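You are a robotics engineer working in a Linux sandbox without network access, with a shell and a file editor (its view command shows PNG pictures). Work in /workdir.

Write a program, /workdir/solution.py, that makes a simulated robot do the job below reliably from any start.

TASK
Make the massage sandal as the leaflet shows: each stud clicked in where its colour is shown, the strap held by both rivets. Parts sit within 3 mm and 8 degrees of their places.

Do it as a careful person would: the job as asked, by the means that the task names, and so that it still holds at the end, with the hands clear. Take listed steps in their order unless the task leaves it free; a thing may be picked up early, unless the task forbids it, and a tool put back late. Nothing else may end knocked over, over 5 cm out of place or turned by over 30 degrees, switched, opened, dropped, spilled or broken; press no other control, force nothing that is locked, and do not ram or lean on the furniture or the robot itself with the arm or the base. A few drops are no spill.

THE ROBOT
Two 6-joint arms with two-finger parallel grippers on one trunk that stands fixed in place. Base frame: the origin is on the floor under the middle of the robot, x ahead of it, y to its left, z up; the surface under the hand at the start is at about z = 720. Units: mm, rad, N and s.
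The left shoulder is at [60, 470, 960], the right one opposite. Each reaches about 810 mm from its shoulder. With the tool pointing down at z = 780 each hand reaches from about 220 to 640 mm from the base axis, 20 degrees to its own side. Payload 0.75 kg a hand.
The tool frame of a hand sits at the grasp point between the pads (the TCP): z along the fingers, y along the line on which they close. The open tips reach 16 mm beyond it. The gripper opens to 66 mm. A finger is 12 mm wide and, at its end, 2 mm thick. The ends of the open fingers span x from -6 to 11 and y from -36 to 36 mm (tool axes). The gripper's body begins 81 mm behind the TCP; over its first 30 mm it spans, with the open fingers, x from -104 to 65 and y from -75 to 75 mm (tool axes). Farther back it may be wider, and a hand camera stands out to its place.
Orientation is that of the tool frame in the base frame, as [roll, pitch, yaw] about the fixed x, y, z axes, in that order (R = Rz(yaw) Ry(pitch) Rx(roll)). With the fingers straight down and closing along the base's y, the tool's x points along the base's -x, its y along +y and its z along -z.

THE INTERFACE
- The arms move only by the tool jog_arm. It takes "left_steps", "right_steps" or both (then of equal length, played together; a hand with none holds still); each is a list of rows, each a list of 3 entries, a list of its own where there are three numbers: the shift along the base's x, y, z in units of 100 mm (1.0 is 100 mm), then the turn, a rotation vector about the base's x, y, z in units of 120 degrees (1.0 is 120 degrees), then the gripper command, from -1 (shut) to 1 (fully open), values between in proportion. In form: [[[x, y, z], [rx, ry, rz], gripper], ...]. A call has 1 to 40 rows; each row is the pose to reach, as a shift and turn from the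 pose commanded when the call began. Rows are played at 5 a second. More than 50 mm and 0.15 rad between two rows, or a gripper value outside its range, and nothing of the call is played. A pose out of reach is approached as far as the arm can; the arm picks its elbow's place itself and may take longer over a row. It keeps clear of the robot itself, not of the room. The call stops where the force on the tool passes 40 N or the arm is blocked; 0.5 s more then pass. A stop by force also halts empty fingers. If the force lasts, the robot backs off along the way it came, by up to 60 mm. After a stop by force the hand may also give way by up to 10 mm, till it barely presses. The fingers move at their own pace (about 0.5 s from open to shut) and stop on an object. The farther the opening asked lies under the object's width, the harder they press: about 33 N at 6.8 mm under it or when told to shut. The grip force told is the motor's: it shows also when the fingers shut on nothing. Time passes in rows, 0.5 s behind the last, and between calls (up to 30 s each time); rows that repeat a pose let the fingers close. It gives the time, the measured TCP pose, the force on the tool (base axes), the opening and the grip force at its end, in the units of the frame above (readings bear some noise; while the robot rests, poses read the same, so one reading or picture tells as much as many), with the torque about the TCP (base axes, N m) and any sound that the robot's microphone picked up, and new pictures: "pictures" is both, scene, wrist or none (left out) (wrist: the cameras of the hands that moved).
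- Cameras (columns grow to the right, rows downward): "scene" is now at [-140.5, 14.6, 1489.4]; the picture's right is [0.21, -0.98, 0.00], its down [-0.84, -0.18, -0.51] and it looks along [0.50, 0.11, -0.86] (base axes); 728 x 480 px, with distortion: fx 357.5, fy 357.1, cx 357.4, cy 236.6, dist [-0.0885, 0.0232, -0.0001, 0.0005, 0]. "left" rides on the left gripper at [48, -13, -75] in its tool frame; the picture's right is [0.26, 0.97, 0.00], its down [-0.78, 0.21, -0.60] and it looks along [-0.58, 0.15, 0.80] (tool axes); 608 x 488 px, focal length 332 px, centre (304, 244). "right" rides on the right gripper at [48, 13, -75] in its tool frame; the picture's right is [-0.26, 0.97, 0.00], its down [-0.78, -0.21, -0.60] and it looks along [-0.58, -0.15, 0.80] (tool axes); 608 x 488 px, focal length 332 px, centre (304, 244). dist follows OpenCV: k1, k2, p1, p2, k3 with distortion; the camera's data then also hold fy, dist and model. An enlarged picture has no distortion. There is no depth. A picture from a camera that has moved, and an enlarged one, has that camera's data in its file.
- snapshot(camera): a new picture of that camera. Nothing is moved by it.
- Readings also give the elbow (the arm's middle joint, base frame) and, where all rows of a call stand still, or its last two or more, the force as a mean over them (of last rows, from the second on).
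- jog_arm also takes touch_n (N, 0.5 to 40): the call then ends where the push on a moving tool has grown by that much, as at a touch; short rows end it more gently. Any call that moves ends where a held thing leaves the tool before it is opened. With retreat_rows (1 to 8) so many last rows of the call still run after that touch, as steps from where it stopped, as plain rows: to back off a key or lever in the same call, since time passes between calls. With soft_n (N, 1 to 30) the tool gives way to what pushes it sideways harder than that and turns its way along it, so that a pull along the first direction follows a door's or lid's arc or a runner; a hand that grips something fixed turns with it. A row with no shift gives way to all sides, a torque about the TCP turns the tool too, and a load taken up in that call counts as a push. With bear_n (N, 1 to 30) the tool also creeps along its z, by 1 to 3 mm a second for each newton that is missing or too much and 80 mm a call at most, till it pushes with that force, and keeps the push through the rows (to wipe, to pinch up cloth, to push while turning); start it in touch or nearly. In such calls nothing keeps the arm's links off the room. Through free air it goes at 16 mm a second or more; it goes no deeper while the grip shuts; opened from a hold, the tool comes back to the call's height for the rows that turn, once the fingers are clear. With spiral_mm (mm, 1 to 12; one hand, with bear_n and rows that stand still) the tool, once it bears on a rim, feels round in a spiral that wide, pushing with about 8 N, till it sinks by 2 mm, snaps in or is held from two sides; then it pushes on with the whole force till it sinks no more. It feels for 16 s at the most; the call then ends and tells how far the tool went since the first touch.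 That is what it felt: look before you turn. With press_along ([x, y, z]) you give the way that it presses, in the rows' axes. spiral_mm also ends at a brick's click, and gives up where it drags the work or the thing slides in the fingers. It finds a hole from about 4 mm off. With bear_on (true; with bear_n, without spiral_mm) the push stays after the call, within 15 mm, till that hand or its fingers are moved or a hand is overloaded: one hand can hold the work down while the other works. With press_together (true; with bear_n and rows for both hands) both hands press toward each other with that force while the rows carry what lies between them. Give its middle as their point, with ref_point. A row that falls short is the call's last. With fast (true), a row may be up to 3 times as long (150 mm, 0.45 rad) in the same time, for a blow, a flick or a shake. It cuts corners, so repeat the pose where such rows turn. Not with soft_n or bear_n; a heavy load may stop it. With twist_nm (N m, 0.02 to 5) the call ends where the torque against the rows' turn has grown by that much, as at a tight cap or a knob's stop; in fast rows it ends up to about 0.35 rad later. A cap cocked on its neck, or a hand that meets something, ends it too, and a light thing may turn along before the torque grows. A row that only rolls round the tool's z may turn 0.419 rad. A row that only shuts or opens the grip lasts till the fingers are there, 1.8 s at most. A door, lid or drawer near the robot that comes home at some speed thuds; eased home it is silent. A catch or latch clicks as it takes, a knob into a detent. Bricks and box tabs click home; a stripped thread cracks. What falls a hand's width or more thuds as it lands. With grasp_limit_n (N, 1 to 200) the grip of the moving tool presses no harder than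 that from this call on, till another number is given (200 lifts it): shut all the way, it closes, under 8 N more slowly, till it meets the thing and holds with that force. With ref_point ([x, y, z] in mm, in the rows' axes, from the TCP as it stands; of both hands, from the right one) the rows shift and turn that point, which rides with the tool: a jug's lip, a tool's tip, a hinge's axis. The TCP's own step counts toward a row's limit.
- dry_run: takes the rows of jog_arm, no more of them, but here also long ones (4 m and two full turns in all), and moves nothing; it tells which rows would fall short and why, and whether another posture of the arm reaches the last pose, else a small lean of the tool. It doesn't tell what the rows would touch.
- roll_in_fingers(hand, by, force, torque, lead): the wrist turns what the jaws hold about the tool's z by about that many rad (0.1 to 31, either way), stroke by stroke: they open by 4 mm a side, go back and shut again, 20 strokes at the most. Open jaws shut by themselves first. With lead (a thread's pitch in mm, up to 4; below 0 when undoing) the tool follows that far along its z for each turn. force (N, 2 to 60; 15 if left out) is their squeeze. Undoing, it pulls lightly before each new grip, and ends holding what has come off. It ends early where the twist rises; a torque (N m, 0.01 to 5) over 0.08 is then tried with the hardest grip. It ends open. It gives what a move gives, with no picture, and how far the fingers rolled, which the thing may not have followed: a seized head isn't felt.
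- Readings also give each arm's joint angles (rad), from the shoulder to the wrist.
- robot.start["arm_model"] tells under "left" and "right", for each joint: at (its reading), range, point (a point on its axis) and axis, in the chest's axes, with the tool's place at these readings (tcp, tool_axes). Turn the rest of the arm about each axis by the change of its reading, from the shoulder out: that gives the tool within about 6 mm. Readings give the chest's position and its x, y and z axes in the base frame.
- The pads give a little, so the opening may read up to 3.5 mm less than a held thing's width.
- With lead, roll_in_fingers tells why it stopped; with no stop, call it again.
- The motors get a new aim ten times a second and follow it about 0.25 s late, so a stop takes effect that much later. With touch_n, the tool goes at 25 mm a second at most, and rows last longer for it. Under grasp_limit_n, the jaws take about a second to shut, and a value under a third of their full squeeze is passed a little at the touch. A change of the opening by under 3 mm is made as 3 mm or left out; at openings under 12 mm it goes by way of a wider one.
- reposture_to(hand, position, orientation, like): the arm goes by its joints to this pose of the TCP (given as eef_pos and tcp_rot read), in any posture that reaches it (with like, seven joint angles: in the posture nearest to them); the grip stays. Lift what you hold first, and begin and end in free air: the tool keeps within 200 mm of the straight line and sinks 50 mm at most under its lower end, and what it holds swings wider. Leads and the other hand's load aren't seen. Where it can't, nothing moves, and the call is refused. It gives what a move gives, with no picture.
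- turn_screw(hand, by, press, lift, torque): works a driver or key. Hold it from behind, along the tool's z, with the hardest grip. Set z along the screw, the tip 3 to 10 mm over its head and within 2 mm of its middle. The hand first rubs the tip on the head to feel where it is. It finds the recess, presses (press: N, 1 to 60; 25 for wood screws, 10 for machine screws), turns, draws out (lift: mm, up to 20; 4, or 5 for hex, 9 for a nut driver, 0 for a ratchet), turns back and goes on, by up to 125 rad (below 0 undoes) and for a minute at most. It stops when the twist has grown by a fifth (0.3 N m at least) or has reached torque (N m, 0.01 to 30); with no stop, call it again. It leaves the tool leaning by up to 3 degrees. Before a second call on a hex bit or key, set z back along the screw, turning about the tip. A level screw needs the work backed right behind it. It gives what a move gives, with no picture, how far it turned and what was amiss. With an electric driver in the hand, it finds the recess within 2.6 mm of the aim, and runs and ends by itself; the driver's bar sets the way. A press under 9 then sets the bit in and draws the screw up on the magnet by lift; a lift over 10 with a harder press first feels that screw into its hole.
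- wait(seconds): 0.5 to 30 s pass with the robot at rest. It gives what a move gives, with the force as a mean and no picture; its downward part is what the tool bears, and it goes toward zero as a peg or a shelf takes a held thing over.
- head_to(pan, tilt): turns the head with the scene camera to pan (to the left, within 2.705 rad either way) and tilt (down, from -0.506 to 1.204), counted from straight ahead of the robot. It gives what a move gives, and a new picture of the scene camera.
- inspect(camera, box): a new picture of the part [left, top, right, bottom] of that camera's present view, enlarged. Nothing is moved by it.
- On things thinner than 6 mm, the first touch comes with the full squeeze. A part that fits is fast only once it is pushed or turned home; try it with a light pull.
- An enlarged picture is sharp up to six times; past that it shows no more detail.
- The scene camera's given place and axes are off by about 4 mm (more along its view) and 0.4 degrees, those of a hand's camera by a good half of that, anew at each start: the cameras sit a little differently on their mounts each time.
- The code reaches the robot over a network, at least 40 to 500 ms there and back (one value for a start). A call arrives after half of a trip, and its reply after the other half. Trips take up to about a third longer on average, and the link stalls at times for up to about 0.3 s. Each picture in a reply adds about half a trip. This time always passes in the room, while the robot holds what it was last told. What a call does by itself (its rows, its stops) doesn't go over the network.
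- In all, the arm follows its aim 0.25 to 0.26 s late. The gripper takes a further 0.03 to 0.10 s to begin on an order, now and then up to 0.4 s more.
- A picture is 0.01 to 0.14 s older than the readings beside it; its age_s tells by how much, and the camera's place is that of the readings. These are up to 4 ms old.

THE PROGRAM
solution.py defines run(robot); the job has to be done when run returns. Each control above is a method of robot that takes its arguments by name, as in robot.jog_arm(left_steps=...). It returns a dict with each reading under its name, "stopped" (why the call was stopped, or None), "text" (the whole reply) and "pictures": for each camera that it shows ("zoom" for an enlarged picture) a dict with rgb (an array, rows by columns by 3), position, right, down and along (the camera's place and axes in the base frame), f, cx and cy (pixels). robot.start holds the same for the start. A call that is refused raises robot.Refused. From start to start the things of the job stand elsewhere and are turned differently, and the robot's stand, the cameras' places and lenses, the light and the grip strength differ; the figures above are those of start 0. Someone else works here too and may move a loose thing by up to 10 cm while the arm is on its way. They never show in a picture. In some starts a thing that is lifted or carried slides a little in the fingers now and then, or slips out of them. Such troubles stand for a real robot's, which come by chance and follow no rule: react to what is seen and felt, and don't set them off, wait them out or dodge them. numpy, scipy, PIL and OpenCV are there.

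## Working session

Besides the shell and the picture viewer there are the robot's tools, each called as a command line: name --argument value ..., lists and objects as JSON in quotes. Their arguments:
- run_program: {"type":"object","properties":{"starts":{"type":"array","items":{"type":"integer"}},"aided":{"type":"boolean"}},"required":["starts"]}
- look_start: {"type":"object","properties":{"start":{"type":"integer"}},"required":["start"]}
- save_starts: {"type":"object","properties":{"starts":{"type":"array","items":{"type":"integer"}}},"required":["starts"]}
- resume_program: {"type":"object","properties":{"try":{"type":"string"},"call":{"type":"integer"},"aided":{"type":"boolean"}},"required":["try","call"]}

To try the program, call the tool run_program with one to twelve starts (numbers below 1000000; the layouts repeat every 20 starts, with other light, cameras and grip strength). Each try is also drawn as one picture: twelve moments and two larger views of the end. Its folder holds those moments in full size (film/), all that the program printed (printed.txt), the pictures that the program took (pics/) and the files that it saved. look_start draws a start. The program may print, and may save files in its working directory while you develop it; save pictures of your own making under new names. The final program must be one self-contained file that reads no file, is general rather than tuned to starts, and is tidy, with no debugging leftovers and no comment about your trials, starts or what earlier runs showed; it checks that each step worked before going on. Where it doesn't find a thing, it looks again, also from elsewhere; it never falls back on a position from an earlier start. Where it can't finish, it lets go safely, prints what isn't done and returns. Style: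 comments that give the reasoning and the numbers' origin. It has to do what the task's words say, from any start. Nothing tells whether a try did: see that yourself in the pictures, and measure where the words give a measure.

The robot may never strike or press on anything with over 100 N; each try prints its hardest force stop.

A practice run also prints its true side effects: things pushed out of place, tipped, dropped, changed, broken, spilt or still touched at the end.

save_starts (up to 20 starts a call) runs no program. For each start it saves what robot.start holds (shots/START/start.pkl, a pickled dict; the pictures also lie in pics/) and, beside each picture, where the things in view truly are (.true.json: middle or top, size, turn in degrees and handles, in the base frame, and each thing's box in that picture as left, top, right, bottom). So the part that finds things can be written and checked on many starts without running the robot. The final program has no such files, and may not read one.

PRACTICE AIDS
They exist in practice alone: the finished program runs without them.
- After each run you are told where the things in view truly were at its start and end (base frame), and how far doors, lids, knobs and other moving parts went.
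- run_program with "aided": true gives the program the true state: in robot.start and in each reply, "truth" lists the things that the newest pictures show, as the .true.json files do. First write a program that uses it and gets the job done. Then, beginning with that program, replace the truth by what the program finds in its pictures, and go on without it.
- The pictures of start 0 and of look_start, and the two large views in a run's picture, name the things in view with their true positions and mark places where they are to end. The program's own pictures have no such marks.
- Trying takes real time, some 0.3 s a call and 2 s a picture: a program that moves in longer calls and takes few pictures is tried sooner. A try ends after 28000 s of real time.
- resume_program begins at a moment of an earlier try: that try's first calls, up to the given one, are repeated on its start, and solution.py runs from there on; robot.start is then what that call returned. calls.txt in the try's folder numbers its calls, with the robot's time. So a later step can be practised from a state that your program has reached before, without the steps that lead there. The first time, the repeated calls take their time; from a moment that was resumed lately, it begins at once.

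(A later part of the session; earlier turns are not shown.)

```bash
cd /workdir && cat src/g_main.py src/z_dev.py src/a_kit.py src/a_geom.py
```

```text
# ---------------------------------------------------------------- the job
class Job(Hands):
    """Does the leaflet's steps in their order, and looks at the kit anew before each move."""

    def __init__(self, robot):
        super().__init__(robot)
        self.tows = 0

    def begin(self):
        for arm in self.arms:
            self.park(arm)
            for _ in range(3):
                if arm.calibrate():
                    break
                # Its fingers may show better against another ground.
                arm.line(arm.pose()[0] + (40, -60 * arm.side, 0))
        self.world.aim_head()

    def look(self):
        for arm in self.arms:
            self.park(arm)
        self.world.survey()

    def step(self):
        """Does the next thing to do. Returns whether all is done."""
        world = self.world
        self.look()
        for arm in self.arms:
            if arm.kind:
                self.use_strap(arm) if arm.kind == 'strap' else self.use(arm)
                return False
        for k in world.filled - world.clicked:
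            self.press_home(k)
            return False
        if world.clicked and self.tows < 5 and self.improve_sole():
            return False
        if not world.studs_in():
            self.fetch(('red', 'yellow', 'blue'))
        elif not world.strap_seated:
            self.fetch_strap()
        elif not set(RIVETS) <= world.clicked:
            self.fetch(('brass',))
        else:
            return True
        return False

    def strap_in_the_way(self):
        world = self.world
        return not world.strap_seated and abs((world.strap[0] - world.board[0]) @ world.board[1][:, 1]) < BOARD_HALF[1]

    def fetch_strap(self):
        """Picks the strap: for the sole once the studs are in, and else to set it aside."""
        planner, strap, cost = self.planner('strap'), self.world.strap, np.inf
        if self.world.studs_in():
            cost, arm, load = planner.strap_grasp(strap, False)
        if cost == np.inf:
            cost, arm, load = planner.strap_grasp(strap, True)
        if cost == np.inf:
            raise Failed('the strap is out of reach')
        log('PICK STRAP', arm.name, cost, load[1][2])  #DEV
        self.pick_strap(arm, load)
        self.use_strap(arm)

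    def use_strap(self, arm):
        planner = self.planner('strap')
        if self.world.studs_in() and planner.strap_cost(arm, self.world.sole, arm.load) < np.inf:
            return self.seat_strap(arm)
        cost, pose = planner.strap_aside(arm, arm.load)
        if cost == np.inf:
            raise Failed('there is no place for the strap')
        log('ASIDE', cost, pose[0])  #DEV
        self.put_strap(arm, pose)

    def best_tow(self, *without):
        """The gain of the best way to tow the sole, and its hole, grasp and pulls."""
        world, plans = self.world, []
        heights = world.heights(('sole', *without))
        for k in world.clicked & set(STUDS):
            grasps = list(self.planner(k, *without).grasps(world.seated_part(k), TILTS[3:8]))
            for arm in self.arms:
                grasp = cheapest(g for g in grasps if g.arm is arm)
                if grasp.cost < np.inf:
                    gain, pulls = plan_tow(world, self.arms, k, grasp, heights)
                    plans.append((gain - 0.3 * grasp.cost, k, grasp, pulls))
        log('tow?', without, [(round(float(p[0]), 1), p[2].arm.name, p[1]) for p in plans])  #DEV
        return max(plans, key=lambda p: p[0], default=(0,))

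    def improve_sole(self):
        """Tows the sole to where both arms reach it well, if that gains enough."""
        world = self.world
        place, yaw = complex(*world.sole[0][:2]), azimuth_of(world.sole[1][:, 0])
        log('sole cost', sole_cost(world, self.arms, np.array([place]), np.array([yaw])))  #DEV
        if world.strap_seated or sole_cost(world, self.arms, np.array([place]), np.array([yaw])) < 2:
            return False
        gain, *plan = self.best_tow()
        if self.strap_in_the_way() and not world.studs_in() and self.best_tow('strap')[0] > gain + 1.5:
            self.fetch_strap()
        elif gain > 1.5:
            self.tows += 1
            self.tow(*plan)
        else:
            return False
        return True

    def fetch(self, kinds):
        """Picks the part that is best taken next, and uses it."""
        world = self.world
        unknown = [part for part in world.parts if part.axis is None and part.failures < 2]
        for part in sorted(unknown, key=lambda part: part.middle[1]):
            try:
                self.examine(part)
            except Failed as failure:
                log('FAILED', failure)  #DEV
                part.failures += 1
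        if world.filled - world.clicked:
            return
        options = []
        for part in world.parts:
            if part.kind in kinds and part.axis is not None and world.open_holes(part.kind):
                planner = self.planner(part)
                grasp = planner.direct(part)
                if grasp.cost > 8 and (world.clicked or self.failures):
                    relay = planner.relay(part)
                    grasp = cheapest([grasp, relay._replace(cost=relay.cost + 3)])
                # A hand that leans far needs room, so such parts go in while the sole is empty.
                options.append((grasp.cost - 5 * (bool(world.clicked) and part.axis[2] > -0.9), part, grasp))
        log('options', [(o[1].kind[:2], round(float(o[0]), 1)) for o in options])  #DEV
        cost, part, grasp = cheapest(options, (np.inf, None, None))
        if cost == np.inf and self.strap_in_the_way():
            return self.fetch_strap()
        if cost == np.inf:
            raise Failed('no part that is still needed can be taken')
        log('PICK', grasp.arm.name, part.kind, part.centre, part.axis, 'tool', grasp.axes[:, 2], 'angle', np.degrees(hold_angle(grasp.axes, part.axis)), 'width', grasp.width, grasp.opening)  #DEV
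        self.pick(part, grasp)
        self.use(grasp.arm)

    def use(self, arm):
        """Sets the part in the hand in, or else lays it down so that it can be taken better."""
        planner, point, axis = self.planner(), arm.load[0], arm.load[1][:, 2]
        if held_to_set_in(arm):
            cost, k, azimuth = planner.setting(arm, arm.kind, hold_angle(np.eye(3), axis))
            log('USE', arm.kind, np.degrees(hold_angle(np.eye(3), axis)), cost, k, azimuth)  #DEV
            if cost < np.inf:
                return self.set_in(arm, k, azimuth)
        cost, position, axes = planner.laying(arm, arm.kind, point, axis, arm.width + 10, arm.pose()[0])
        if cost == np.inf:
            raise Failed('there is no place for the %s part' % arm.kind)
        log('LAY', cost, position + axes @ point, axes @ axis, axes[:, 2])  #DEV
        self.lay(arm, position, axes)


def run(robot):
    job = restored(robot) if RESUME else Job(robot)
    if not RESUME: job.begin()
    for _ in range(STEPS):
        try:
            checkpoint(job)  #DEV
            if job.step():
                break
            job.failures = 0
        except Failed as failure:
            log('FAILED', failure)  #DEV
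            job.failures += 1
            if job.failures > 3:
                break
            job.retreat()
        except Exception:  #DEV
            log(traceback.format_exc()); break  #DEV
    log('clicked', job.world.clicked)  #DEV


# ---- development only
import pickle, time, json, traceback
LOG = open('log.txt', 'w')
JLOG = open('joints.txt', 'w')
def fmt(x):
    if isinstance(x, np.ndarray): return np.round(x.astype(float), 1 if np.abs(x).max(initial=0) > 3 else 2).tolist()
    if isinstance(x, (float, np.floating)): return round(float(x), 2)
    return x
def log(*a): print(*[fmt(x) for x in a], file=LOG, flush=True)
COUNT = [0]
def dump(tag, view, hulls=(), dots=()):
    COUNT[0] += 1
    im = np.ascontiguousarray(view.rgb[..., ::-1].astype(np.uint8))
    for p in hulls:
        if view.depth(p).min() > 5: cv2.polylines(im, [np.int32(Hull(view, p).corners * 16)], True, (255, 255, 255), 1, cv2.LINE_AA, 4)
    for d in dots: cv2.circle(im, tuple(np.int32(np.array(d[:2]) * 16).tolist()), int(16 * (d[2] if len(d) > 2 else 1.5)), (255, 0, 255), 1, cv2.LINE_AA, 4)
    for es, gs in getattr(view, 'traced', {}).values():
        for e, g in zip(es, gs): cv2.circle(im, tuple(np.int32(e * 16).tolist()), 16, (0, 255, 0) if g else (0, 0, 255), -1, cv2.LINE_AA, 4)
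    cv2.putText(im, '%d %s' % (COUNT[0], tag), (4, 16), 0, .55, (0, 255, 255), 1, cv2.LINE_AA)
    cv2.imwrite('d%03d_%s.jpg' % (COUNT[0], tag.split()[0]), im); log('    d%d' % COUNT[0], tag)
def state(arm, tag):
    r = arm.link.last; P, R = arm.pose()
    txt = [l for l in r.get('text', '').split('\n') if l and not l.startswith(('left', 'right', 'chest', 'head', 't:', 'the right tool went', 'the left tool went', 'stops so far'))]
    log('  [%s]' % tag, r['t'], P, 'F', arm.read('force'), 'w', arm.read('grip_width'), (r.get('stopped') or '')[:90], ' | '.join(txt)[:120])
def truth(link, name, near):
    T = [t for t in link.last.get('truth', []) if name in t['name']]
    if T:
        t = min(T, key=lambda t: norm(np.array(t['centre']) - near)); return t['centre'], t['yaw'], t['tilt']
def freeze(x):
    if isinstance(x, (Link, Arm)) and freeze.depth > 0: return ('REF', getattr(x, 'name', 'link'))
    if isinstance(x, View): return ('OBJ', 'View', {k: v for k, v in x.__dict__.items() if k in ('f', 'centre', 'size', 'origin', 'axes')})
    if type(x).__module__ == Part.__module__ and hasattr(x, '__dict__'):
        freeze.depth += 1; d = {k: freeze(v) for k, v in x.__dict__.items()}; freeze.depth -= 1
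        return ('OBJ', type(x).__name__, d)
    return [freeze(v) for v in x] if isinstance(x, list) else x
freeze.depth = 0
def thaw(x, refs):
    if isinstance(x, tuple) and len(x) and isinstance(x[0], str) and x[0] == 'REF': return refs[x[1]]
    if isinstance(x, tuple) and len(x) and isinstance(x[0], str) and x[0] == 'OBJ':
        o = object.__new__(globals()[x[1]]); o.__dict__.update({k: thaw(v, refs) for k, v in x[2].items()}); return o
    return [thaw(v, refs) for v in x] if isinstance(x, list) else x
CALLS = [0]
def checkpoint(job):
    last = {k: v for k, v in job.link.last.items() if k not in ('pictures', 'truth')}
    pickle.dump((CALLS[0], last, job.link.clicks, freeze(job), [freeze(a) for a in job.arms]), open('ck%d.pkl' % CALLS[0], 'wb'))
    log('--- step at call', CALLS[0], 't', job.link.last['t'], 'cpu', time.process_time())
RESUME = None
def restored(robot):
    import base64
    CALLS[0], last, clicks, j, arms = pickle.loads(base64.b64decode(RESUME))
    robot.start = {**last, **robot.start}
    job = Job(robot); job.link.clicks = clicks
    refs = {'link': job.link, **{a.name: a for a in job.arms}}
    for a, f in zip(job.arms, arms): a.__dict__.update(thaw(f, refs).__dict__)
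    old = thaw(j, refs).__dict__; job.world.__dict__.update(old.pop('world').__dict__); job.__dict__.update(old)
    parts, job.world.parts = job.world.parts, []
    for p in parts:
        q = Part(p.kind, p.middle, p.ray, p.level); q.__dict__.update(p.__dict__); job.world.parts.append(q)
    return job


# ---------------------------------------------------------------- the kit (mm)
# Sole frame: u from heel to toe, v to the left, origin in the middle of its top.
# Places and sizes are measured in enlarged pictures of the parts; the colours are
# those of step 2 of the leaflet.
STUD_HOLES = [((-112, 2), 'red'), ((-80, 20), 'yellow'), ((-80, -17), 'blue'),
              ((-45, 18), 'red'), ((-43, -19), 'yellow'), ((-4, -1), 'blue'),
              ((35, 0), 'yellow'), ((81, 26), 'red'), ((79, -16), 'yellow'), ((112, 8), 'blue')]
RIVET_HOLES = [((-6, 39), 'brass'), ((-6, -39), 'brass')]
PEG_HOLES = [((18, 39), None), ((52, 39), None), ((18, -39), None), ((52, -39), None)]
HOLES = np.array([(u, v, 0.0) for (u, v), _ in STUD_HOLES + RIVET_HOLES + PEG_HOLES])
KINDS = [kind for _, kind in STUD_HOLES + RIVET_HOLES + PEG_HOLES]
HOLE_RADII = np.array([3.0 if kind else 3.5 for kind in KINDS])
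PIN = 2.78      # radius of a stem
STUDS, RIVETS, PEGS = range(10), range(10, 12), range(12, 16)
SOLE_WIDTHS = [(-139, -3, 7), (-131, -21, 25), (-121, -31, 34), (-105, -37, 40), (-70, -40, 41),
               (-35, -43, 43), (-10, -47, 46), (15, -50, 51), (40, -52, 54), (60, -50, 56),
               (80, -47, 55), (100, -39, 51), (116, -27, 44), (127, -15, 36), (135, 3, 20)]
SOLE_EDGE = np.array([(u, right, 0.0) for u, right, _ in SOLE_WIDTHS]
                     + [(u, left, 0.0) for u, _, left in SOLE_WIDTHS[::-1]])
TABLE, BOARD, RACK, SOLE = 720.0, 730.0, 745.0, 754.0     # heights of the tops
# Board frame: x away from the robot, y to its left, origin in the middle at z = 0.
BOARD_HALF = np.array([140.0, 320.0])
RACKS = [box((-58, 78), (y - 43, y + 43), (BOARD, RACK)) for y in (-235, 235)]
RACK_HOLES = box((-40, 10, 60), (-260, -210, 210, 260), (RACK,))
# The back of the bench is full of other things: their x and y ranges and their height.
CLUTTER = [((125, 500), (-1200, -450), 25), ((155, 500), (-1200, -325), 100),
           ((170, 500), (355, 1200), 100), ((290, 500), (-1200, 1200), 100)]

# The arms stand on a plinth that ends at this x and z of the base frame (as dry_run tells).
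PLINTH_FRONT, PLINTH_TOP = 177.0, 830.0

# How each colour stands out from wood and grey, as weights on log R, log G and log B.
TINTS = {'red': (1.0, -1.4, 0.4), 'yellow': (-0.9, 2.0, -1.1), 'brass': (-0.9, 2.0, -1.1),
         'blue': (-0.6, 0.0, 0.6), 'dark': (-0.5, -0.3, 0.0)}


class Piece:
    """A convex piece of a thing, or the rim of a hole in it, as points in its frame."""

    def __init__(self, points, colour, solid=True):
        self.points, self.colour, self.solid = points, colour, solid

    def at(self, position, axes):
        return position + self.points @ axes.T


class Shape:
    """A stud or rivet. The origin is the middle of the head's underside; z runs along the stem."""

    wall = 8.0      # the head is a cylinder this high under an elliptic dome

    def __init__(self, colour, radius, dome, stem):
        self.radius, self.height, self.stem = radius, self.wall + dome, stem
        head = [(0, radius - 0.5), (-0.5, radius)] + [
            (-self.wall - dome * np.sin(t), radius * np.cos(t)) for t in np.linspace(0, 1.55, 9)]
        pin = [(0, PIN), (stem - 1.5, PIN), (stem, PIN - 1)]
        self.pieces = [Piece(np.concatenate([CIRCLE * r + UP * z for z, r in rings]), colour)
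                       for rings in (head, pin)]
        # The surface as rings of points about 1 mm apart, with their normals and areas.
        corners = np.array(head[::-1] + pin + [(stem, 0)])
        rings = np.array([np.r_[a + (b - a) * share, (b - a) / count] for a, b in zip(corners, corners[1:])
                          for count in [int(norm(b - a)) + 1] for share in (np.arange(count) + 0.5) / count])
        self.skin = np.concatenate([CIRCLE * r + UP * z for z, r, _, _ in rings])
        self.normals = np.concatenate([(CIRCLE * dz - UP * dr) / np.hypot(dz, dr) for _, _, dz, dr in rings])
        self.areas = np.repeat(rings[:, 1] * norm(rings[:, 2:]), len(CIRCLE))
        self.on_pin = self.skin[:, 2] > 0

    def at(self, centre, axis):
        axes = axes_along(axis)
        return [piece.at(centre, axes) for piece in self.pieces]

    def rest_height(self, axis):
        """How high the origin is over a level surface that the stud rests on."""
        return -min(points[:, 2].min() for points in self.at(np.zeros(3), axis))


SHAPES = {kind: Shape(kind, *sizes) for kind, sizes in [
    ('red', (10, 5, 9)), ('yellow', (8, 4, 9)), ('blue', (6.5, 3.25, 9)), ('brass', (6.25, 1.45, 13.2))]}

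# Strap frame: the sole's, when the strap sits in its place. It is an arch on two flat
# feet. Each foot has two pegs below and ends toward the heel in a lug with a hole.
FOOT, PEG = 3.0, 7.0        # thickness of a foot, length of a peg
BAND = (10.0, 59.0)         # u of the arch's edges
SLOPE = 0.2                 # its top falls toward the toe by this much a mm


def arch(u, angles, depth=0.0):
    """Points across the arch, at this depth under its stitches."""
    side, rise = np.sign(np.cos(angles)) * np.abs(np.cos(angles)) ** 0.8, np.abs(np.sin(angles)) ** 0.8
    return np.c_[np.full(len(angles), u), (45.45 - depth) * side, FOOT + 0.7 + (57.2 - SLOPE * u - depth) * rise]


def strap_pieces():
    edges = np.array([arch(u, np.linspace(0, np.pi, 17), depth) for u in BAND for depth in (0.5, 3.5)])
    band = [edges[:, k:k + 2].reshape(-1, 3) for k in range(16)]
    feet = [np.concatenate([middle + CIRCLE[::3] * 6 for middle in box(us, (v,), (0, FOOT))])
            for v in (39, -39) for us in ((-8.7, 4), (4, 53))]
    pegs = [HOLES[k] + np.r_[CIRCLE[::3] * 3, CIRCLE[::3] * 2.6 - UP * PEG] for k in PEGS]
    return [Piece(points, 'dark') for points in band + feet + pegs]


STRAP = strap_pieces()
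STRAP_MIDDLE = np.array([30.0, 0.0, 25.0])
# Each of its two seams has 40 stitches; a stitch spans 0.8 of one of the arch's 44 sections.
STITCHES = np.array([sum(arch(u, (np.arange(2, 42) + end) * np.pi / 44) for end in (0.1, 0.9)) / 2 for u in (13.5, 55.4)])


def pieces_of(kind):
    return [] if kind is None else STRAP if kind == 'strap' else SHAPES[kind].pieces
"""Assembles the massage sandal of the leaflet: ten studs, the strap, two rivets."""
import collections
import functools
import itertools

import cv2
import numpy as np
from scipy.spatial.transform import Rotation

# ---------------------------------------------------------------- geometry
UP = np.array([0.0, 0.0, 1.0])
DOWN = np.diag([-1.0, 1.0, -1.0])


def norm(v):
    return np.linalg.norm(v, axis=-1)


def unit(v):
    return np.asarray(v, float) / norm(v)


def wrap(angle):
    return (angle + np.pi) % (2 * np.pi) - np.pi


def turn(vector):
    return cv2.Rodrigues(np.asarray(vector, float))[0]


def turn_vector(matrix):
    return Rotation.from_matrix(matrix).as_rotvec()


def turn_onto(a, b):
    """The shortest turn that takes direction a to direction b."""
    axis = np.cross(a, b)
    return turn(axis * np.arctan2(norm(axis), a @ b) / (norm(axis) + 1e-12))


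def rz(a):
    c, s = np.cos(a), np.sin(a)
    return np.array([[c, -s, 0], [s, c, 0], [0, 0, 1]])


def ry(a):
    c, s = np.cos(a), np.sin(a)
    return np.array([[c, 0, s], [0, 1, 0], [-s, 0, c]])


def heading(azimuth):
    return np.array([np.cos(azimuth), np.sin(azimuth), 0.0])


def azimuth_of(v):
    return np.arctan2(v[1], v[0])


def angle_between(a, b):
    return np.arctan2(norm(np.cross(a, b)), a @ b)


def axes_along(axis):
    """Some axes whose z is this axis."""
    first = unit(np.cross(axis, np.eye(3)[np.argmin(np.abs(axis))]))
    return np.c_[first, np.cross(axis, first), axis]


def lean(azimuth, tilt):
    """Tool axes with level jaws: pointing down, tilted toward the azimuth.

    A tilt above 0 lowers the hand camera's side, one below 0 raises it."""
    return rz(azimuth) @ ry(-tilt) @ DOWN


def box(xs, ys, zs):
    return np.array(list(itertools.product(xs, ys, zs)), float)


CIRCLE = np.array([heading(a) for a in np.linspace(0, 2 * np.pi, 36, endpoint=False)])


class Failed(Exception):
    """A step did not work; the caller looks again and tries anew."""
```

```bash
cd /workdir && cat src/d_world.py
```

```text
# ---------------------------------------------------------------- what is where
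class Chart:
    """A grid over the table, seen from above; rows run along x."""

    corner, cell, shape = np.array([120.0, -900.0]), 2.0, (380, 900)
    points = np.stack(np.meshgrid(corner[0] + cell * np.arange(shape[0]),
                                  corner[1] + cell * np.arange(shape[1]), indexing='ij'), -1)

    @classmethod
    def index(cls, points):
        cells = np.clip(np.rint((points[..., :2] - cls.corner) / cls.cell), 0, np.array(cls.shape) - 1).astype(int)
        return cells[..., 0], cells[..., 1]

    @classmethod
    def fill(cls, image, polygon, value):
        corners = (polygon[:, 1::-1] - cls.corner[::-1]) / cls.cell
        return cv2.fillPoly(image, [np.int32(corners * 16)], float(value), shift=4)

    @classmethod
    def of(cls, view, image, z):
        """An image of the view's size, laid out on the grid as if all in it were at height z."""
        pixels = view.project(np.dstack([cls.points, np.full(cls.shape, z)]))
        return view.sample(pixels, image) * view.inside(pixels)

    @classmethod
    def best_fit(cls, image, polygons, yaws, allowed):
        """Where a pattern of (polygon, weight) agrees best with the image: score, place and yaw."""
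        best = (-np.inf,)
        reach = int(max(norm(polygon[:, :2]).max() for polygon, _ in polygons) / cls.cell) + 1
        padded = np.pad(image, reach).astype(np.float32)
        for yaw in yaws:
            pattern = np.zeros((2 * reach + 1,) * 2, np.float32)
            for polygon, weight in polygons:
                cv2.fillPoly(pattern, [np.int32(((polygon @ rz(yaw).T)[:, 1::-1] / cls.cell + reach) * 16)],
                             float(weight), shift=4)
            score = np.where(allowed, cv2.matchTemplate(padded, pattern, cv2.TM_CCORR), -np.inf)
            cell = np.unravel_index(score.argmax(), cls.shape)
            best = max(best, (score[cell] / pattern.clip(0).sum(), cls.points[cell], yaw), key=lambda b: b[0])
        return best


def plan_of(points):
    """The convex outline of points as seen from above."""
    return points[cv2.convexHull(points[:, :2].astype(np.float32), returnPoints=False)[:, 0]]


def rectangle(xs, ys):
    return plan_of(box(xs, ys, (0,)))


def within(polygon, point):
    """How far a point lies inside a polygon, seen from above (outside: below 0)."""
    return cv2.pointPolygonTest(polygon[:, :2].astype(np.float32), (float(point[0]), float(point[1])), True)


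class Part:
    """A stud or rivet. The scene camera tells on which ray it is, a hand camera how it rests."""

    def __init__(self, kind, middle, ray, level):
        self.kind, self.middle, self.ray, self.level = kind, middle, ray, level
        self.centre = self.axis = None
        self.failures = 0

    @property
    def shape(self):
        return SHAPES[self.kind]

    def rest(self, axis, level, sunk=0.0):
        """Moves the head's middle along the ray to the height that this way of resting gives."""
        inward = axis * self.shape.height * 0.45
        z = level + self.shape.rest_height(axis) - sunk - inward[2]
        self.middle = self.middle + self.ray * (z - self.middle[2]) / self.ray[2]
        self.centre, self.axis, self.level = self.middle + inward, axis, level
        return self

    def solids(self):
        if self.axis is None:       # it may stand or lie, with its stem any way
            return [self.middle + CIRCLE * (self.shape.radius + 6) + UP * 12]
        return self.shape.at(self.centre, self.axis)


# Three enlarged pictures show the board and the table round it: their middles and the y that each is for.
TILES = [(np.array([30, y, BOARD]), low, high) for y, low, high in ((-300, -640, -150), (0, -150, 150), (300, 150, 640))]


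class World:
    """The kit as the scene camera sees it."""

    def __init__(self, link):
        self.link = link
        self.board = self.sole = self.strap = None      # poses: place and axes
        self.parts = []                                 # the loose ones
        self.filled, self.clicked = set(), set()        # numbers of holes
        self.strap_seated = False
        self.wide = None

    # -------------------------------------------------------- the model
    def on_board(self, points):
        return self.board[0] + points @ self.board[1].T

    def on_sole(self, points):
        return self.sole[0] + points @ self.sole[1].T

    @staticmethod
    def seat(k):
        """Where the head's underside rests at hole k, in the sole frame."""
        return HOLES[k] + UP * (FOOT if k in RIVETS else 0)

    def seated_part(self, k):
        return Part(KINDS[k], self.on_sole(self.seat(k) + UP * 5), -UP, SOLE).rest(
            -UP, self.on_sole(self.seat(k))[2], SHAPES[KINDS[k]].stem)

    def studs_in(self):
        return set(STUDS) <= self.clicked

    def open_holes(self, kind=None):
        return [k for k in (*STUDS, *RIVETS) if k not in self.filled and kind in (None, KINDS[k])]

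    def marks(self):
        """What a picture of the sole shows: rows for match_spots and pieces for trace."""
        rows, pieces = [], []
        for k, kind in enumerate(KINDS):
            if k in self.filled:
                shape = SHAPES[kind]
                rows.append((*self.seat(k) + UP * shape.height * 0.46, shape.radius * 1.03,
                             COLOURS.index(kind.replace('brass', 'yellow'))))
                lift = 0 if k in self.clicked else 1
                pieces.append(Piece(shape.at(self.seat(k) + UP * lift, -UP)[0], kind))
            elif k in STUDS or not self.strap_seated:
                rows.append((*HOLES[k], HOLE_RADII[k], 0))
                pieces.append(Piece(HOLES[k] + CIRCLE * HOLE_RADII[k], 'dark', solid=False))
        return np.array(rows), pieces + STRAP * self.strap_seated

    def level_under(self, point, on_wood):
        if on_wood:
            return SOLE if within(self.on_sole(SOLE_EDGE), point) > -12 else RACK
        return BOARD if np.all(np.abs((point - self.board[0]) @ self.board[1])[:2] < BOARD_HALF + 2) else TABLE

    def heights(self, without=()):
        """A chart of the tops of all things but those named or given."""
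        chart = np.full(Chart.shape, TABLE, np.float32)
        for xs, ys, height in CLUTTER:
            Chart.fill(chart, self.on_board(rectangle(xs, ys)), TABLE + height)
        chart[Chart.points[..., 0] < PLINTH_FRONT] = PLINTH_TOP
        for part in self.parts:     # where a part lies, there is no clutter
            Chart.fill(chart, part.middle + CIRCLE * 30, TABLE)
        Chart.fill(chart, self.on_board(rectangle(*np.outer(BOARD_HALF, (-1, 1)))), BOARD)
        solids = [self.on_board(rack) for rack in RACKS]
        solids += [points for part in self.parts if part not in without for points in part.solids()]
        if 'sole' not in without:
            Chart.fill(chart, self.on_sole(SOLE_EDGE), SOLE)
            solids += [self.seated_part(k).solids()[0] for k in self.filled if k not in without]
        if self.strap is not None and 'strap' not in without:
            solids += [piece.at(*self.strap) for piece in STRAP]
        for points in sorted(solids, key=lambda points: points[:, 2].max()):
            top = Chart.fill(np.zeros_like(chart), plan_of(points), points[:, 2].max())
            np.maximum(chart, top, out=chart)
        return chart

    # -------------------------------------------------------- looking
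    def aim_head(self, pan=0.0):
        """At this tilt the board, 0.95 m off, is in the middle of the picture."""
        self.wide = View(self.link.call('head_to', pan=pan, tilt=0.8)['pictures']['scene'])

    def zoom(self, point, width):
        return View(self.link.call('inspect', camera='scene', box=self.wide.zoom_box(point, width))['pictures']['zoom'])

    def survey(self):
        """Finds everything anew. The arms must be out of the way."""
        view = self.zoom(np.array([450.0, 0, BOARD]) if self.board is None else self.board[0] + UP * BOARD, 1300)
        self.find_board(view)
        tiles = [self.zoom(self.on_board(middle), 600) for middle, _, _ in TILES]
        self.fit_board(tiles[::2])
        self.find_sole(view)
        if self.strap_seated:
            self.strap = self.sole
        else:
            self.find_strap(view)
        self.find_parts(tiles)

    def find_board(self, view):
        """By its two wooden racks and its wooden margin, with grey round them."""
        half = np.outer(BOARD_HALF, (-1, 1))
        pattern = [(rectangle(*half) - (15, 0, 0), 0.7), (rectangle(*half * 0.97) - (15, 0, 0), 0)]
        for rack in RACKS:
            middle = rack.mean(0)
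            pattern += [(middle + (plan_of(rack) - middle) * 1.45, -0.8), (plan_of(rack) - (7, 0, 0), 0),
                        (plan_of(rack), 1)]
        score, place, yaw = Chart.best_fit(Chart.of(view, view.mask('wood'), RACK), pattern,
                                           np.radians(np.arange(-8, 8.1, 1)), Chart.points[..., 0] < 600)
        if score < 0.3:
            raise Failed('the board is not in sight')
        self.board = np.r_[place, 0], rz(yaw)

    def fit_board(self, views):
        """More exactly by the free holes of the racks."""
        seen = [view.on_level(spot[:2], RACK) for view in views for spot in find_holes(view, 15) if spot[2] < 6]
        seen = np.reshape(seen, (-1, 1, 3))
        spots, holes = np.nonzero(norm(seen - self.on_board(RACK_HOLES)) < 9)

        def residuals(x):
            position, axes = shifted(self.board, self.board[0], x)
            return (position + RACK_HOLES[holes] @ axes.T - seen[spots, 0])[:, :2].ravel() / 0.5

        self.board = shifted(self.board, self.board[0], solve(residuals, np.zeros(6), np.array([3, 3, 1e-3, 1e-6, 1e-6, 0.01]))[0])
        log('board', len(spots), self.board[0], np.degrees(azimuth_of(self.board[1][:, 0])))  #DEV

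    def find_sole(self, view):
        """By its outline, and then exactly by its holes and studs."""
        wood = view.mask('wood').astype(np.uint8)
        for rack in RACKS:
            Hull(view, self.on_board(rack)).paint(wood, value=0)
        pattern = [(SOLE_EDGE * (1.15, 1.4, 0), -0.7), (SOLE_EDGE * (1.04, 1.12, 0), 0), (SOLE_EDGE, 1)]
        chart, near = Chart.of(view, wood, SOLE - 10), norm(Chart.points - self.board[0][:2]) < 260
        score, place, yaw = Chart.best_fit(chart, pattern, np.radians(np.arange(0, 180, 6)), near)
        if score < 0.25:
            raise Failed('the sole is not in sight')
        # The outline does not tell heel from toe for sure; the holes do.
        self.fit_sole(np.zeros(3), np.r_[place, SOLE], (yaw, yaw + np.pi))

    def fit_sole(self, local, point, yaws):
        """By its marks, given about where one of its points is and how it may be turned."""
        poses = [(point - rz(yaw) @ local, rz(yaw)) for yaw in yaws]
        middle = np.mean([position for position, _ in poses], 0)
        view = self.zoom(middle, 400)
        spots = find_spots(view, 2 * int(6 * view.scale(middle)) + 1)
        spots = spots[norm(view.on_level(spots[:, :2], SOLE) - middle) < 160]
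        pose, seen = max((match_spots(view, spots, self.marks()[0], pose, point, (12, 12, 1, 0.02, 0.03, 0.1))
                          for pose in poses), key=lambda match: len(match[1]))
        log('sole', len(seen), len(spots), pose[0], np.degrees(turn_vector(pose[1])), truth(self.link, 'sole', middle))  #DEV
        if len(seen) < 5:
            dump('nosole', view, dots=spots)  #DEV
            raise Failed('the holes of the sole are not in sight')
        self.sole = view.on_level(view.project(pose[0]), SOLE), rz(azimuth_of(pose[1][:, 0]))

    def find_strap(self, wide):
        """Tries the darkest places of its size in turn, beginning where it last was."""
        allowed = Chart.fill(np.zeros(Chart.shape, np.float32), self.on_board(rectangle((-165, 200), (-620, 620))), 1)
        for xs, ys, _ in CLUTTER:
            Chart.fill(allowed, self.on_board(rectangle(xs, ys)), 0)
        board = self.on_board(box(range(-120, 121, 20), range(-300, 301, 20), (BOARD,)))
        grey = np.median(wide.sample(wide.project(board)[None]).max(2))
        dark = cv2.GaussianBlur(Chart.of(wide, darkness(wide, grey), BOARD + 25) * allowed, (0, 0), 20 / Chart.cell)
        if self.strap is not None:
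            dark[norm(Chart.points - self.strap[0][:2]) < 80] *= 2
        for _ in range(3):
            middle = np.r_[Chart.points[np.unravel_index(dark.argmax(), Chart.shape)], BOARD + 25]
            dark[norm(Chart.points - middle[:2]) < 70] = 0
            view = self.zoom(middle, 320)
            level = self.level_under(middle, within(self.on_sole(SOLE_EDGE), middle) > 20)
            middle = view.on_level(view.project(middle), level + PEG + STRAP_MIDDLE[2])
            share, (position, axes) = search_strap(view, darkness(view, grey), middle, self.strap)
            dump('strap %.2f' % share, view, [p.at(position, axes) for p in STRAP[-4:]])  #DEV
            if share > 0.3:
                # Its size tells its distance less well than the height of what it stands on does.
                seen = position + axes @ STRAP_MIDDLE
                self.strap = position + view.on_level(view.project(seen), middle[2]) - seen, axes
                log('strap', self.strap[0] + self.strap[1] @ [22.2, 0, 26], np.degrees(turn_vector(self.strap[1])), truth(self.link, 'strap', middle))  #DEV
                return
        raise Failed('the strap is not in sight')

    def find_parts(self, tiles):
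        """Finds the loose studs and rivets, and those that stand in the sole."""
        found = []
        for view, (middle, low, high) in zip(tiles, TILES):
            scale = view.scale(self.on_board(middle))
            for colour in ('red', 'yellow', 'blue'):
                for blob in find_blobs(view, colour, scale):
                    local = (view.on_level(blob.middle, BOARD + 10) - self.board[0]) @ self.board[1]
                    if low <= local[1] < high and -190 < local[0] < 300:
                        found.append((blob, blob.kind(colour), local))
            dump('tile', view, dots=[(*b.middle, 14) for b, _, _ in found if b.view is view])  #DEV
        filled, loose = set(self.clicked), []
        for blob, kind, local in found:
            view, shape = blob.view, SHAPES[kind]
            holes = {k for k in self.filled if TINTS[KINDS[k]] == TINTS[kind] and norm(
                view.on_level(blob.middle, SOLE + self.seat(k)[2] + 6)[:2] - self.on_sole(HOLES[k])[:2]) < 8}
            if holes:
                filled |= holes
                continue
            low = view.on_level(blob.middle, BOARD + 9)
            rack_top = view.on_level(blob.middle, RACK + 6)
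            if within(self.on_sole(SOLE_EDGE), low) > -3:
                level = SOLE
            elif (norm(self.on_board(RACK_HOLES)[:, :2] - rack_top[:2]).min() < 9
                  or max(within(plan_of(self.on_board(rack)), low) for rack in RACKS) > 0):
                level = RACK
            else:
                level = self.level_under(low, False)
            middle = view.on_level(blob.middle, level + 9)
            # Clutter has these colours too, but seldom a stud's outline, and it lies off the board.
            likeness = max(blob.overlap(shape, blob.align(shape, axis, view.depth(middle), 40), axis)
                           for axis in resting_axes()[:26:2])
            doubt = 1 - likeness + np.maximum(np.abs(local[:2]) - BOARD_HALF, 0).max() / 600
            # What is known of a part holds as long as it has not moved.
            same = [part for part in self.parts if TINTS[part.kind] == TINTS[kind]
                    and norm(view.project(part.middle) - blob.middle) < 2 * blob.scale]
            loose.append((doubt, same[0] if same else Part(kind, middle, view.ray(blob.middle), level)))
        loose = [part for doubt, part in sorted(loose, key=lambda p: p[0]) if doubt < 0.62]
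        self.filled, self.parts = filled, []
        for kinds in (('red',), ('blue',), ('yellow', 'brass')):
            self.parts += [part for part in loose if part.kind in kinds][:sum(len(self.open_holes(k)) for k in kinds)]
        log('parts', [(p.kind[:2], *p.middle.astype(int).tolist()) for p in self.parts], 'filled', self.filled)  #DEV


def darkness(view, grey):
    """From 0 to 1: how much darker than the board's grey each place is. The strap is half as bright."""
    return np.clip((0.85 - cv2.GaussianBlur(view.rgb.max(2), (0, 0), 0.8) / grey) / 0.3, 0, 1)


def search_strap(view, dark, middle, known):
    """The upright strap within 45 mm of this place: the share of its outline on edges, and its pose."""
    scale = view.scale(middle)
    shrink = min(1.0, 1.2 / scale)
    reach, size = int(45 * scale * shrink), int(95 * scale * shrink)
    corner = np.rint(view.project(middle) * shrink).astype(int) - reach - size
    dark = cv2.resize(dark, None, fx=shrink, fy=shrink, interpolation=cv2.INTER_AREA)
    dark = cv2.warpAffine(dark, np.c_[np.eye(2), -corner], (2 * (reach + size) + 1,) * 2)
    fits = []
    for yaw in np.radians(np.arange(0, 360, 10)):
        position = middle - rz(yaw) @ STRAP_MIDDLE
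        shape = np.zeros(view.size[::-1], np.uint8)
        for piece in STRAP:
            Hull(view, piece.at(position, rz(yaw))).paint(shape)
        shape = cv2.warpAffine(shape.astype(np.float32), np.c_[np.eye(2) * shrink, -corner - reach], (2 * size + 1,) * 2)
        score = cv2.matchTemplate(dark, shape - cv2.GaussianBlur(shape, (0, 0), 5 * scale * shrink) * 0.85, cv2.TM_CCORR)
        shift = (np.array(np.unravel_index(score.argmax(), score.shape))[::-1] - reach) / shrink
        fits.append((score.max(), position + view.on_level(view.project(middle) + shift, middle[2]) - middle, yaw))
    fits.sort(key=lambda fit: -fit[0])
    # Front and back look much alike, so the best fits of either are refined.
    poses = [(position, rz(yaw)) for _, position, yaw in
             fits[:2] + [fit for fit in fits if abs(wrap(fit[2] - fits[0][2])) > 2][:1]]
    if known is not None and norm(known[0] + known[1] @ STRAP_MIDDLE - middle) < 45:
        poses.append(known)
    found = []
    for pose in poses:
        for reaches in ((5, 3), (3, 2, 1)):
            pose, shown, good = trace([view], STRAP, pose, pose[0] + pose[1] @ STRAP_MIDDLE,
                                      (4, 4, 1, 0.04, 0.04, 0.08), reaches=reaches)
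        found.append((good.sum() / max(shown.sum(), 1), pose))
    log('   strap fits', [(round(float(s), 2), round(np.degrees(azimuth_of(p[1][:, 0])))) for s, p in found])  #DEV
    return max(found, key=lambda f: f[0])
```

```bash
cd /workdir && cat src/c_arm.py
```

```text
# ---------------------------------------------------------------- the arm
# Link lengths and joint ranges are those of robot.start['arm_model']. The left arm
# mirrors the right one. Joints: waist, shoulder, elbow, forearm roll, wrist, hand roll.
UPPER_ARM, FOREARM, HAND, CRANK = 305.9, 300.0, 199.8, 0.1974
# The ranges less a margin for sag. The wrist stays bent one way, because near
# straight the two rolls line up and the arm cannot follow a pose.
LOWEST = np.array([-2.9, -1.7, 0.55, -2.85, 0.38, -2.9])
HIGHEST = np.array([2.9, 1.17, 3.0, 2.85, 2.1, 2.9])
# A joint follows only once its aim leads it by about this much (rad), and it yields
# to a load with this stiffness (N m per rad). Both show in the arm's readings.
FRICTION_BAND = np.array([0.0013, 0.016, 0.0042, 0.0012, 0.0015, 0.0015])
STIFFNESS = np.array([500.0, 130.0, 1600.0, 55.0, 100.0, 20.0])
TIP = np.array([2.8, 0.0, 16.0])        # middle of the fingers' ends in the tool frame
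TIP_HALF = 4.6                          # half of their width there
FULL_OPENING = 66.0
STILL = (np.zeros(3), np.zeros(3))      # a row that holds the pose


def finger_section(z):
    """A finger is a wedge: its least x, greatest x and thickness at this z of the tool frame."""
    share = min((16 - z) / 61, 1.15)
    return -1.8 - 22.2 * share, 7.4 + 19.6 * share, 2 + 26 * share


def finger_hull(side, opening):
    return np.concatenate([box((low, high), side * (opening / 2 + np.array([0, thick])), (z,))
                           for z in (16, -45) for low, high, thick in [finger_section(z)]])


@functools.lru_cache(None)
def hand_points(side, opening):
    """Points on the hand's lower surface in the tool frame, and their distance from the tips."""
    points = []
    for z in (16.5, 13, 9, 5, 0, -5, -11, -17, -25, -35, -45, -58, -70):
        low, high, thick = finger_section(z)
        ys = opening / 2 + np.linspace(0, thick, int(thick / 10) + 2)
        points.append(box(np.linspace(low, high, int((high - low) / 12) + 2), np.r_[ys, -ys], (z,)))
    points += [box(np.linspace(-20, 27, 4), np.linspace(-75, 75, 11), (-81,)),              # the rail
               box((35, 50, 65), np.linspace(-18, 18, 4) - 13 * side, (-81, -95, -110)),    # the camera
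               box((-104, -85, -65, -45), (-21, -7, 7, 21), (-94,)),                        # its counterpart
               box((-113,), (-21, -7, 7, 21), (-120,))]
    points = np.concatenate(points)
    return points, norm((points - TIP)[:, ::2])


# The robot keeps this clear of itself: the hand with open fingers, and the wrist.
HAND_HULL = np.r_[hand_points(0, FULL_OPENING)[0], box((-38, 38), (-28, 28), range(-205, -120, 20))]


class Link:
    """The robot and its newest reply."""

    def __init__(self, robot):
        self.robot, self.last, self.clicks = robot, dict(robot.start), 0

    def call(self, control, **arguments):
        CALLS[0] += 1  #DEV
        try:
            reply = getattr(self.robot, control)(**arguments)
        except self.robot.Refused as refusal:
            raise Failed('%s was refused: %s' % (control, refusal)) from None
        # A picture of an earlier moment must not pass for a new one.
        self.last = {**self.last, 'pictures': {}, 'stopped': None, **reply}
        self.clicks += any('heard' in line and 'snap' in line for line in reply['text'].splitlines())
        if 'heard' in reply['text']: log('    HEARD', [l for l in reply['text'].splitlines() if 'heard' in l])  #DEV
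        return reply


class Arm:
    """One arm: its kinematics, its camera, and moves that allow for joint friction.

    The readings are off by millimetres and degrees. Whenever the hand camera sees a
    thing of known pose, offset and twist are set so that poses agree with that thing."""

    def __init__(self, link, name):
        self.link, self.name = link, name
        self.side = 1 if name == 'left' else -1
        self.shoulder = np.array(link.last['arm_model'][name]['point'][1]) + link.last['chest position']
        self.opening = FULL_OPENING
        self.lead = np.zeros(6)         # where in its friction band each joint is
        self.mount = np.zeros(3)        # how far the camera sits off its given place
        self.offset, self.twist, self.offsets = np.zeros(3), np.eye(3), [np.zeros(3)]
        self.lens = None                # a view in the tool frame, to aim enlarged pictures by
        self.kind = self.load = None    # what it holds, and that thing's pose in the tool frame
        self.width = 0.0                # the opening that the grip settled at
        self.parked = False

    # -------------------------------------------------------- kinematics
    def read(self, what):
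        return self.link.last[self.name + '_' + what]

    def reading(self):
        return np.array(self.read('eef_pos')), Rotation.from_euler('xyz', self.read('tcp_rot')).as_matrix()

    def pose(self):
        position, axes = self.reading()
        return position - self.offset, self.twist @ axes

    def forward(self, q):
        waist = rz(-self.side * q[0])
        forearm = waist @ ry(q[1] + q[2])
        axes = forearm @ rz(-self.side * q[3]) @ ry(q[4]) @ rz(-self.side * q[5])
        return (self.shoulder + UPPER_ARM * (waist @ ry(q[1] + CRANK))[:, 2]
                + FOREARM * forearm[:, 2] + HAND * axes[:, 2]), axes

    def inverse(self, position, axes):
        wrist = position - HAND * axes[:, 2] - self.shoulder
        cosine = (wrist @ wrist - UPPER_ARM ** 2 - FOREARM ** 2) / (2 * UPPER_ARM * FOREARM)
        bend, azimuth = np.arccos(min(max(cosine, -1), 1)), azimuth_of(wrist)
        upper = (np.arctan2(np.hypot(*wrist[:2]), wrist[2])
                 - np.arctan2(FOREARM * np.sin(bend), UPPER_ARM + FOREARM * np.cos(bend)))
        m = (rz(azimuth) @ ry(upper + bend)).T @ axes
        return np.array([-self.side * azimuth, upper - CRANK, bend + CRANK,
                         -self.side * np.arctan2(m[1, 2], m[0, 2]), np.arctan2(np.hypot(*m[:2, 2]), m[2, 2]),
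                         -self.side * np.arctan2(m[2, 1], -m[2, 0])])

    def joints(self):
        return self.inverse(*self.reading())

    def joints_for(self, position, axes):
        return self.inverse(position + self.offset, self.twist.T @ axes)

    def slack(self, position, axes):
        """How far (rad) the joints stay inside their ranges at this pose."""
        q = self.joints_for(position, axes)
        return min((q - LOWEST).min(), (HIGHEST - q).min())

    def meets_plinth(self, q, margin):
        """Whether the hand is within margin (mm) of the plinth at these joint angles."""
        position, axes = self.forward(q)
        points = position + HAND_HULL @ axes.T
        return np.any((points[:, 0] < PLINTH_FRONT + margin) & (points[:, 2] < PLINTH_TOP + margin))

    def correct(self, seen, true, rotation=np.eye(3)):
        """Makes a point that was seen at one place be at the other, and turns the tool's pose."""
        position = self.pose()[0]
        offset = self.offset + position + rotation @ (seen - position) - true
        if norm(offset - np.median(self.offsets, 0)) > 32:
            raise Failed('it is not where it was')
        self.offset, self.twist = offset, rotation @ self.twist

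    def forget_correction(self):
        """A correction holds for one posture. Its usual part, the scene camera's error, stays."""
        if norm(self.offset - np.median(self.offsets, 0)) > 0:
            self.offsets.append(self.offset)
        self.offset, self.twist = np.median(self.offsets, 0), np.eye(3)

    # -------------------------------------------------------- moves
    def jog(self, rows, pictures='none', **options):
        """Plays rows of (shift, turn) from the pose commanded so far. Returns why it stopped, if so."""
        grip = float(np.clip(2 * self.opening / FULL_OPENING - 1, -1, 1))
        steps = [[(shift / 100).tolist(), (rotation / (2 * np.pi / 3)).tolist(), grip] for shift, rotation in rows]
        self.parked = False
        stopped = self.link.call('jog_arm', pictures=pictures, **{self.name + '_steps': steps}, **options)['stopped']
        if stopped: log('    STOPPED', stopped[:200])  #DEV
        if 'short' in self.link.last['text']: log('    SHORT', [l for l in self.link.last['text'].splitlines() if 'short' in l])  #DEV
        if self.kind and self.read('grip_width') < self.width * 0.6:
            self.kind = None
            raise Failed('it slipped out of the %s hand' % self.name)
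        return stopped

    def play(self, aims, pace=35.0, hold=1, **options):
        """Moves the command along these joint angles, at most pace mm and 0.13 rad a row."""
        poses = [self.forward(aims[0])]
        for a, b in zip(aims, aims[1:]):
            count = 1
            while True:
                part = [self.forward(a + (b - a) * k / count) for k in range(count + 1)]
                longest = max(max(norm(p[0] - n[0]) / pace, norm(turn_vector(n[1] @ p[1].T)) / 0.13)
                              for p, n in zip(part, part[1:]))
                if longest <= 1:
                    break
                count = max(count + 1, int(count * longest))
            poses += part[1:]
        poses += poses[-1:] * hold
        for k in range(0, len(poses) - 1, 40):
            origin, axes = poses[k]
            stopped = self.jog([(p - origin, turn_vector(a @ axes.T)) for p, a in poses[k + 1:k + 41]],
                               **(options if k + 41 >= len(poses) else dict(options, pictures='none')))
            if stopped:
                return stopped

    def follow(self, path, **options):
        """Goes through these joint angles; a joint that reverses is given its friction band twice."""
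        start = self.joints()
        aims, lead, last = [start], self.lead, start
        for q in path:
            moved = np.abs(q - last) > 0.0015
            lead, last = np.where(moved, np.sign(q - last) * FRICTION_BAND, lead), np.where(moved, q, last)
            aims.append(q + lead - self.lead)
        stopped = self.play(aims, **options)
        went = self.joints() - start
        JLOG.write(json.dumps([self.name, CALLS[0], options.get('pace', 35), len(path)] + [np.round(x, 5).tolist() for x in (start, path[-1] - start, aims[-1] - start, went, self.lead, self.read('force'), self.read('torque'))]) + '\n'); JLOG.flush()  #DEV
        stuck = np.clip(self.lead + aims[-1] - start - went, -FRICTION_BAND, FRICTION_BAND)
        self.lead = np.where((np.abs(went) > 0.004) | (len(path) > 1), lead, stuck)
        if stopped:
            raise Failed('the %s arm was stopped: %s' % (self.name, stopped[:90]))

    def line(self, position, axes=None, **options):
        """Goes straight to a pose."""
        here, now = self.pose()
        swing = np.zeros(3) if axes is None else turn_vector(axes @ now.T)
        count = int(max(norm(position - here) / 30, norm(swing) / 0.12)) + 1
        path = np.array([self.joints_for(here + (position - here) * k / count, turn(swing * k / count) @ now)
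                         for k in range(count + 1)])
        if (np.any(path[1:] < np.minimum(LOWEST - 0.2, path[0] - 0.01)) or np.any(path[1:] > HIGHEST + 0.2)
                or np.abs(np.diff(path, axis=0)).max() > 1):
            log('    cannot', path[0], path[-1])  #DEV
            raise Failed('the %s arm cannot go that way' % self.name)
        self.follow(path[1:], **options)

    def place_of(self, point):
        """Where a point of the tool frame is."""
        position, axes = self.pose()
        return position + axes @ point

    def bring(self, point, target, axes, tolerance, **options):
        """Brings a point of the tool frame to the target, in as many moves as friction makes needed."""
        self.line(target - axes @ point, axes, **options)
        for _ in range(3):
            miss = target - self.place_of(point)
            log('      miss', miss, self.read('force'))  #DEV
            if norm(miss * (1, 1, 0.6)) < tolerance:
                break
            # Friction alone reads as up to 15 N. More than that is something in the way.
            if self.read('force')[2] > 15 and miss[2] < 0:
                self.jog([(UP * 3, np.zeros(3))] * 2)
                break
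            self.line(self.pose()[0] + miss, **options)

    def rise(self, height):
        """Goes straight up; where the joints cannot do that, the shoulder alone lifts the arm."""
        position, axes = self.pose()
        if self.slack(position + UP * height, axes) > -0.15:
            self.line(position + UP * height, pace=20)
        else:
            self.follow([self.joints() - np.eye(6)[1] * height / norm((position - self.shoulder)[:2])], pace=20)

    def set_opening(self, opening, **options):
        self.opening = opening
        self.jog([STILL] * 2, **options)

    def let_go(self, gap):
        """Opens by this much on each side."""
        self.kind = None
        self.set_opening(min(self.read('grip_width') + 2 + 2 * gap, FULL_OPENING))

    def bear(self, force, seconds):
        """Creeps down till it bears with this force."""
        self.jog([STILL] * int(5 * seconds), bear_n=force, press_along=[0, 0, -1])
        self.lead[1] = FRICTION_BAND[1]

    def feel(self):
        """Feels round for a hole with what it holds, and lets that sink in."""
        self.jog([STILL] * 5, bear_n=8, spiral_mm=3, press_along=[0, 0, -1])
        self.lead = np.zeros(6)

    def press(self, force):
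        """Pushes down till it hears a click or reads this force, and lets off again.

        A command that just lies lower would also push outward, nearly as hard, because
        the shoulder is soft and the elbow stiff. So each joint's aim is led by just
        the torque that an upright force needs."""
        start, clicks, top = self.joints(), self.link.clicks, self.pose()[0][2]
        levers = np.array([self.forward(start + d)[0][2] - self.forward(start)[0][2] for d in np.eye(6) * 1e-4]) * 10
        asked = 0.0
        while asked < 2 * force and self.link.clicks == clicks and self.pose()[0][2] > top - 25:
            more = min(7.0, force - self.read('force')[2])
            if more < 1.5 or self.meets_plinth(start - levers / STIFFNESS * (asked + more), 3):
                break
            if self.play([start - levers / STIFFNESS * n for n in (asked, asked + more)], pace=3):
                return self.link.clicks > clicks        # the robot has let off by itself
            asked += more
            state(self, 'press %.0f' % asked)  #DEV
        self.play([start - levers / STIFFNESS * n for n in (asked, 0)], pace=8)
        state(self, 'let off')  #DEV
        return self.link.clicks > clicks

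    # -------------------------------------------------------- the camera
    def view(self, picture):
        position, axes = self.pose()
        view = View(picture, *self.reading())
        view.origin, view.axes = position + axes @ (view.origin + self.mount), axes @ view.axes
        return view

    def look(self):
        pictures = self.link.last['pictures']
        if self.name not in pictures:
            pictures = self.link.call('snapshot', camera=self.name)['pictures']
        return self.view(pictures[self.name])

    def look_at(self, point, width):
        """An enlarged view that is width mm wide round a point."""
        position, axes = self.pose()
        part = self.lens.zoom_box(axes.T @ (point - position) - self.mount, width)
        return self.view(self.link.call('inspect', camera=self.name, box=part)['pictures']['zoom'])

    def fingers(self, sides=(-1, 1)):
        position, axes = self.pose()
        return [position + finger_hull(side, self.read('grip_width')) @ axes.T for side in sides]

    def held(self):
        """The pose of what it holds."""
        return self.place_of(self.load[0]), self.pose()[1] @ self.load[1]

    def set_held(self, pose):
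        position, axes = self.pose()
        self.load = axes.T @ (pose[0] - position), axes.T @ pose[1]

    def calibrate(self):
        """Finds how the camera sits on its mount from three edges of each open fingertip."""
        view = self.lens = View(self.link.call('snapshot', camera=self.name)['pictures'][self.name], *self.reading())
        y = self.read('grip_width') / 2
        edges = np.array([[(x, s * (y + d), z) for x, d, z in edge] for s in (-1, 1) for edge in (
            ((7.37, 3.76, 15.92), (9.77, 9.16, 3.92)), ((-1.83, 0, 15.92), (7.37, 0, 15.92)),
            ((-1.83, 0, 15.92), (-7.38, 1.65, 0.92)))])
        inside = np.array([(TIP[0], s * (y + 2), 5) for s in (-1, 1) for _ in range(3)])
        light = np.log(cv2.GaussianBlur(view.rgb.mean(2), (0, 0), 0.7) + 25)

        def lines(shift):
            ends = view.project(edges - shift)
            outward = (ends[:, 1] - ends[:, 0])[:, ::-1] * [1, -1]
            outward *= np.sign((outward * (ends.mean(1) - view.project(inside - shift))).sum(1))[:, None]
            return ends, outward / norm(outward)[:, None]

        shift = np.zeros(3)
        for reach in (22, 12, 6, 3):
            ends, outward = lines(shift)
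            along = ends[:, :1] + (ends[:, 1:] - ends[:, :1]) * np.linspace(0.15, 0.9, 10)[:, None]
            steps = np.arange(-reach, reach, 0.25)
            pixels = along[:, :, None] + outward[:, None, None] * steps[:, None]
            rise = np.gradient(view.sample(pixels.reshape(60, -1, 2), light), axis=1)
            rise = cv2.blur(rise, (5, 1)).reshape(6, 10, -1)
            found = along + outward[:, None] * steps[rise.argmax(2)][..., None]
            clear = rise.max(2) > 0.015
            if clear.sum() < 30:
                return False

            def residuals(x):
                ends, outward = lines(x)
                return ((found - ends[:, :1]) * outward[:, None]).sum(2)[clear] / 0.4

            shift, r = solve(residuals, shift, np.full(3, 2.5))
        log('calibrate', self.name, shift, (np.abs(r) < 2).sum())  #DEV
        if (np.abs(r) < 2).sum() < 42:
            return False
        self.mount = shift
        return True
```

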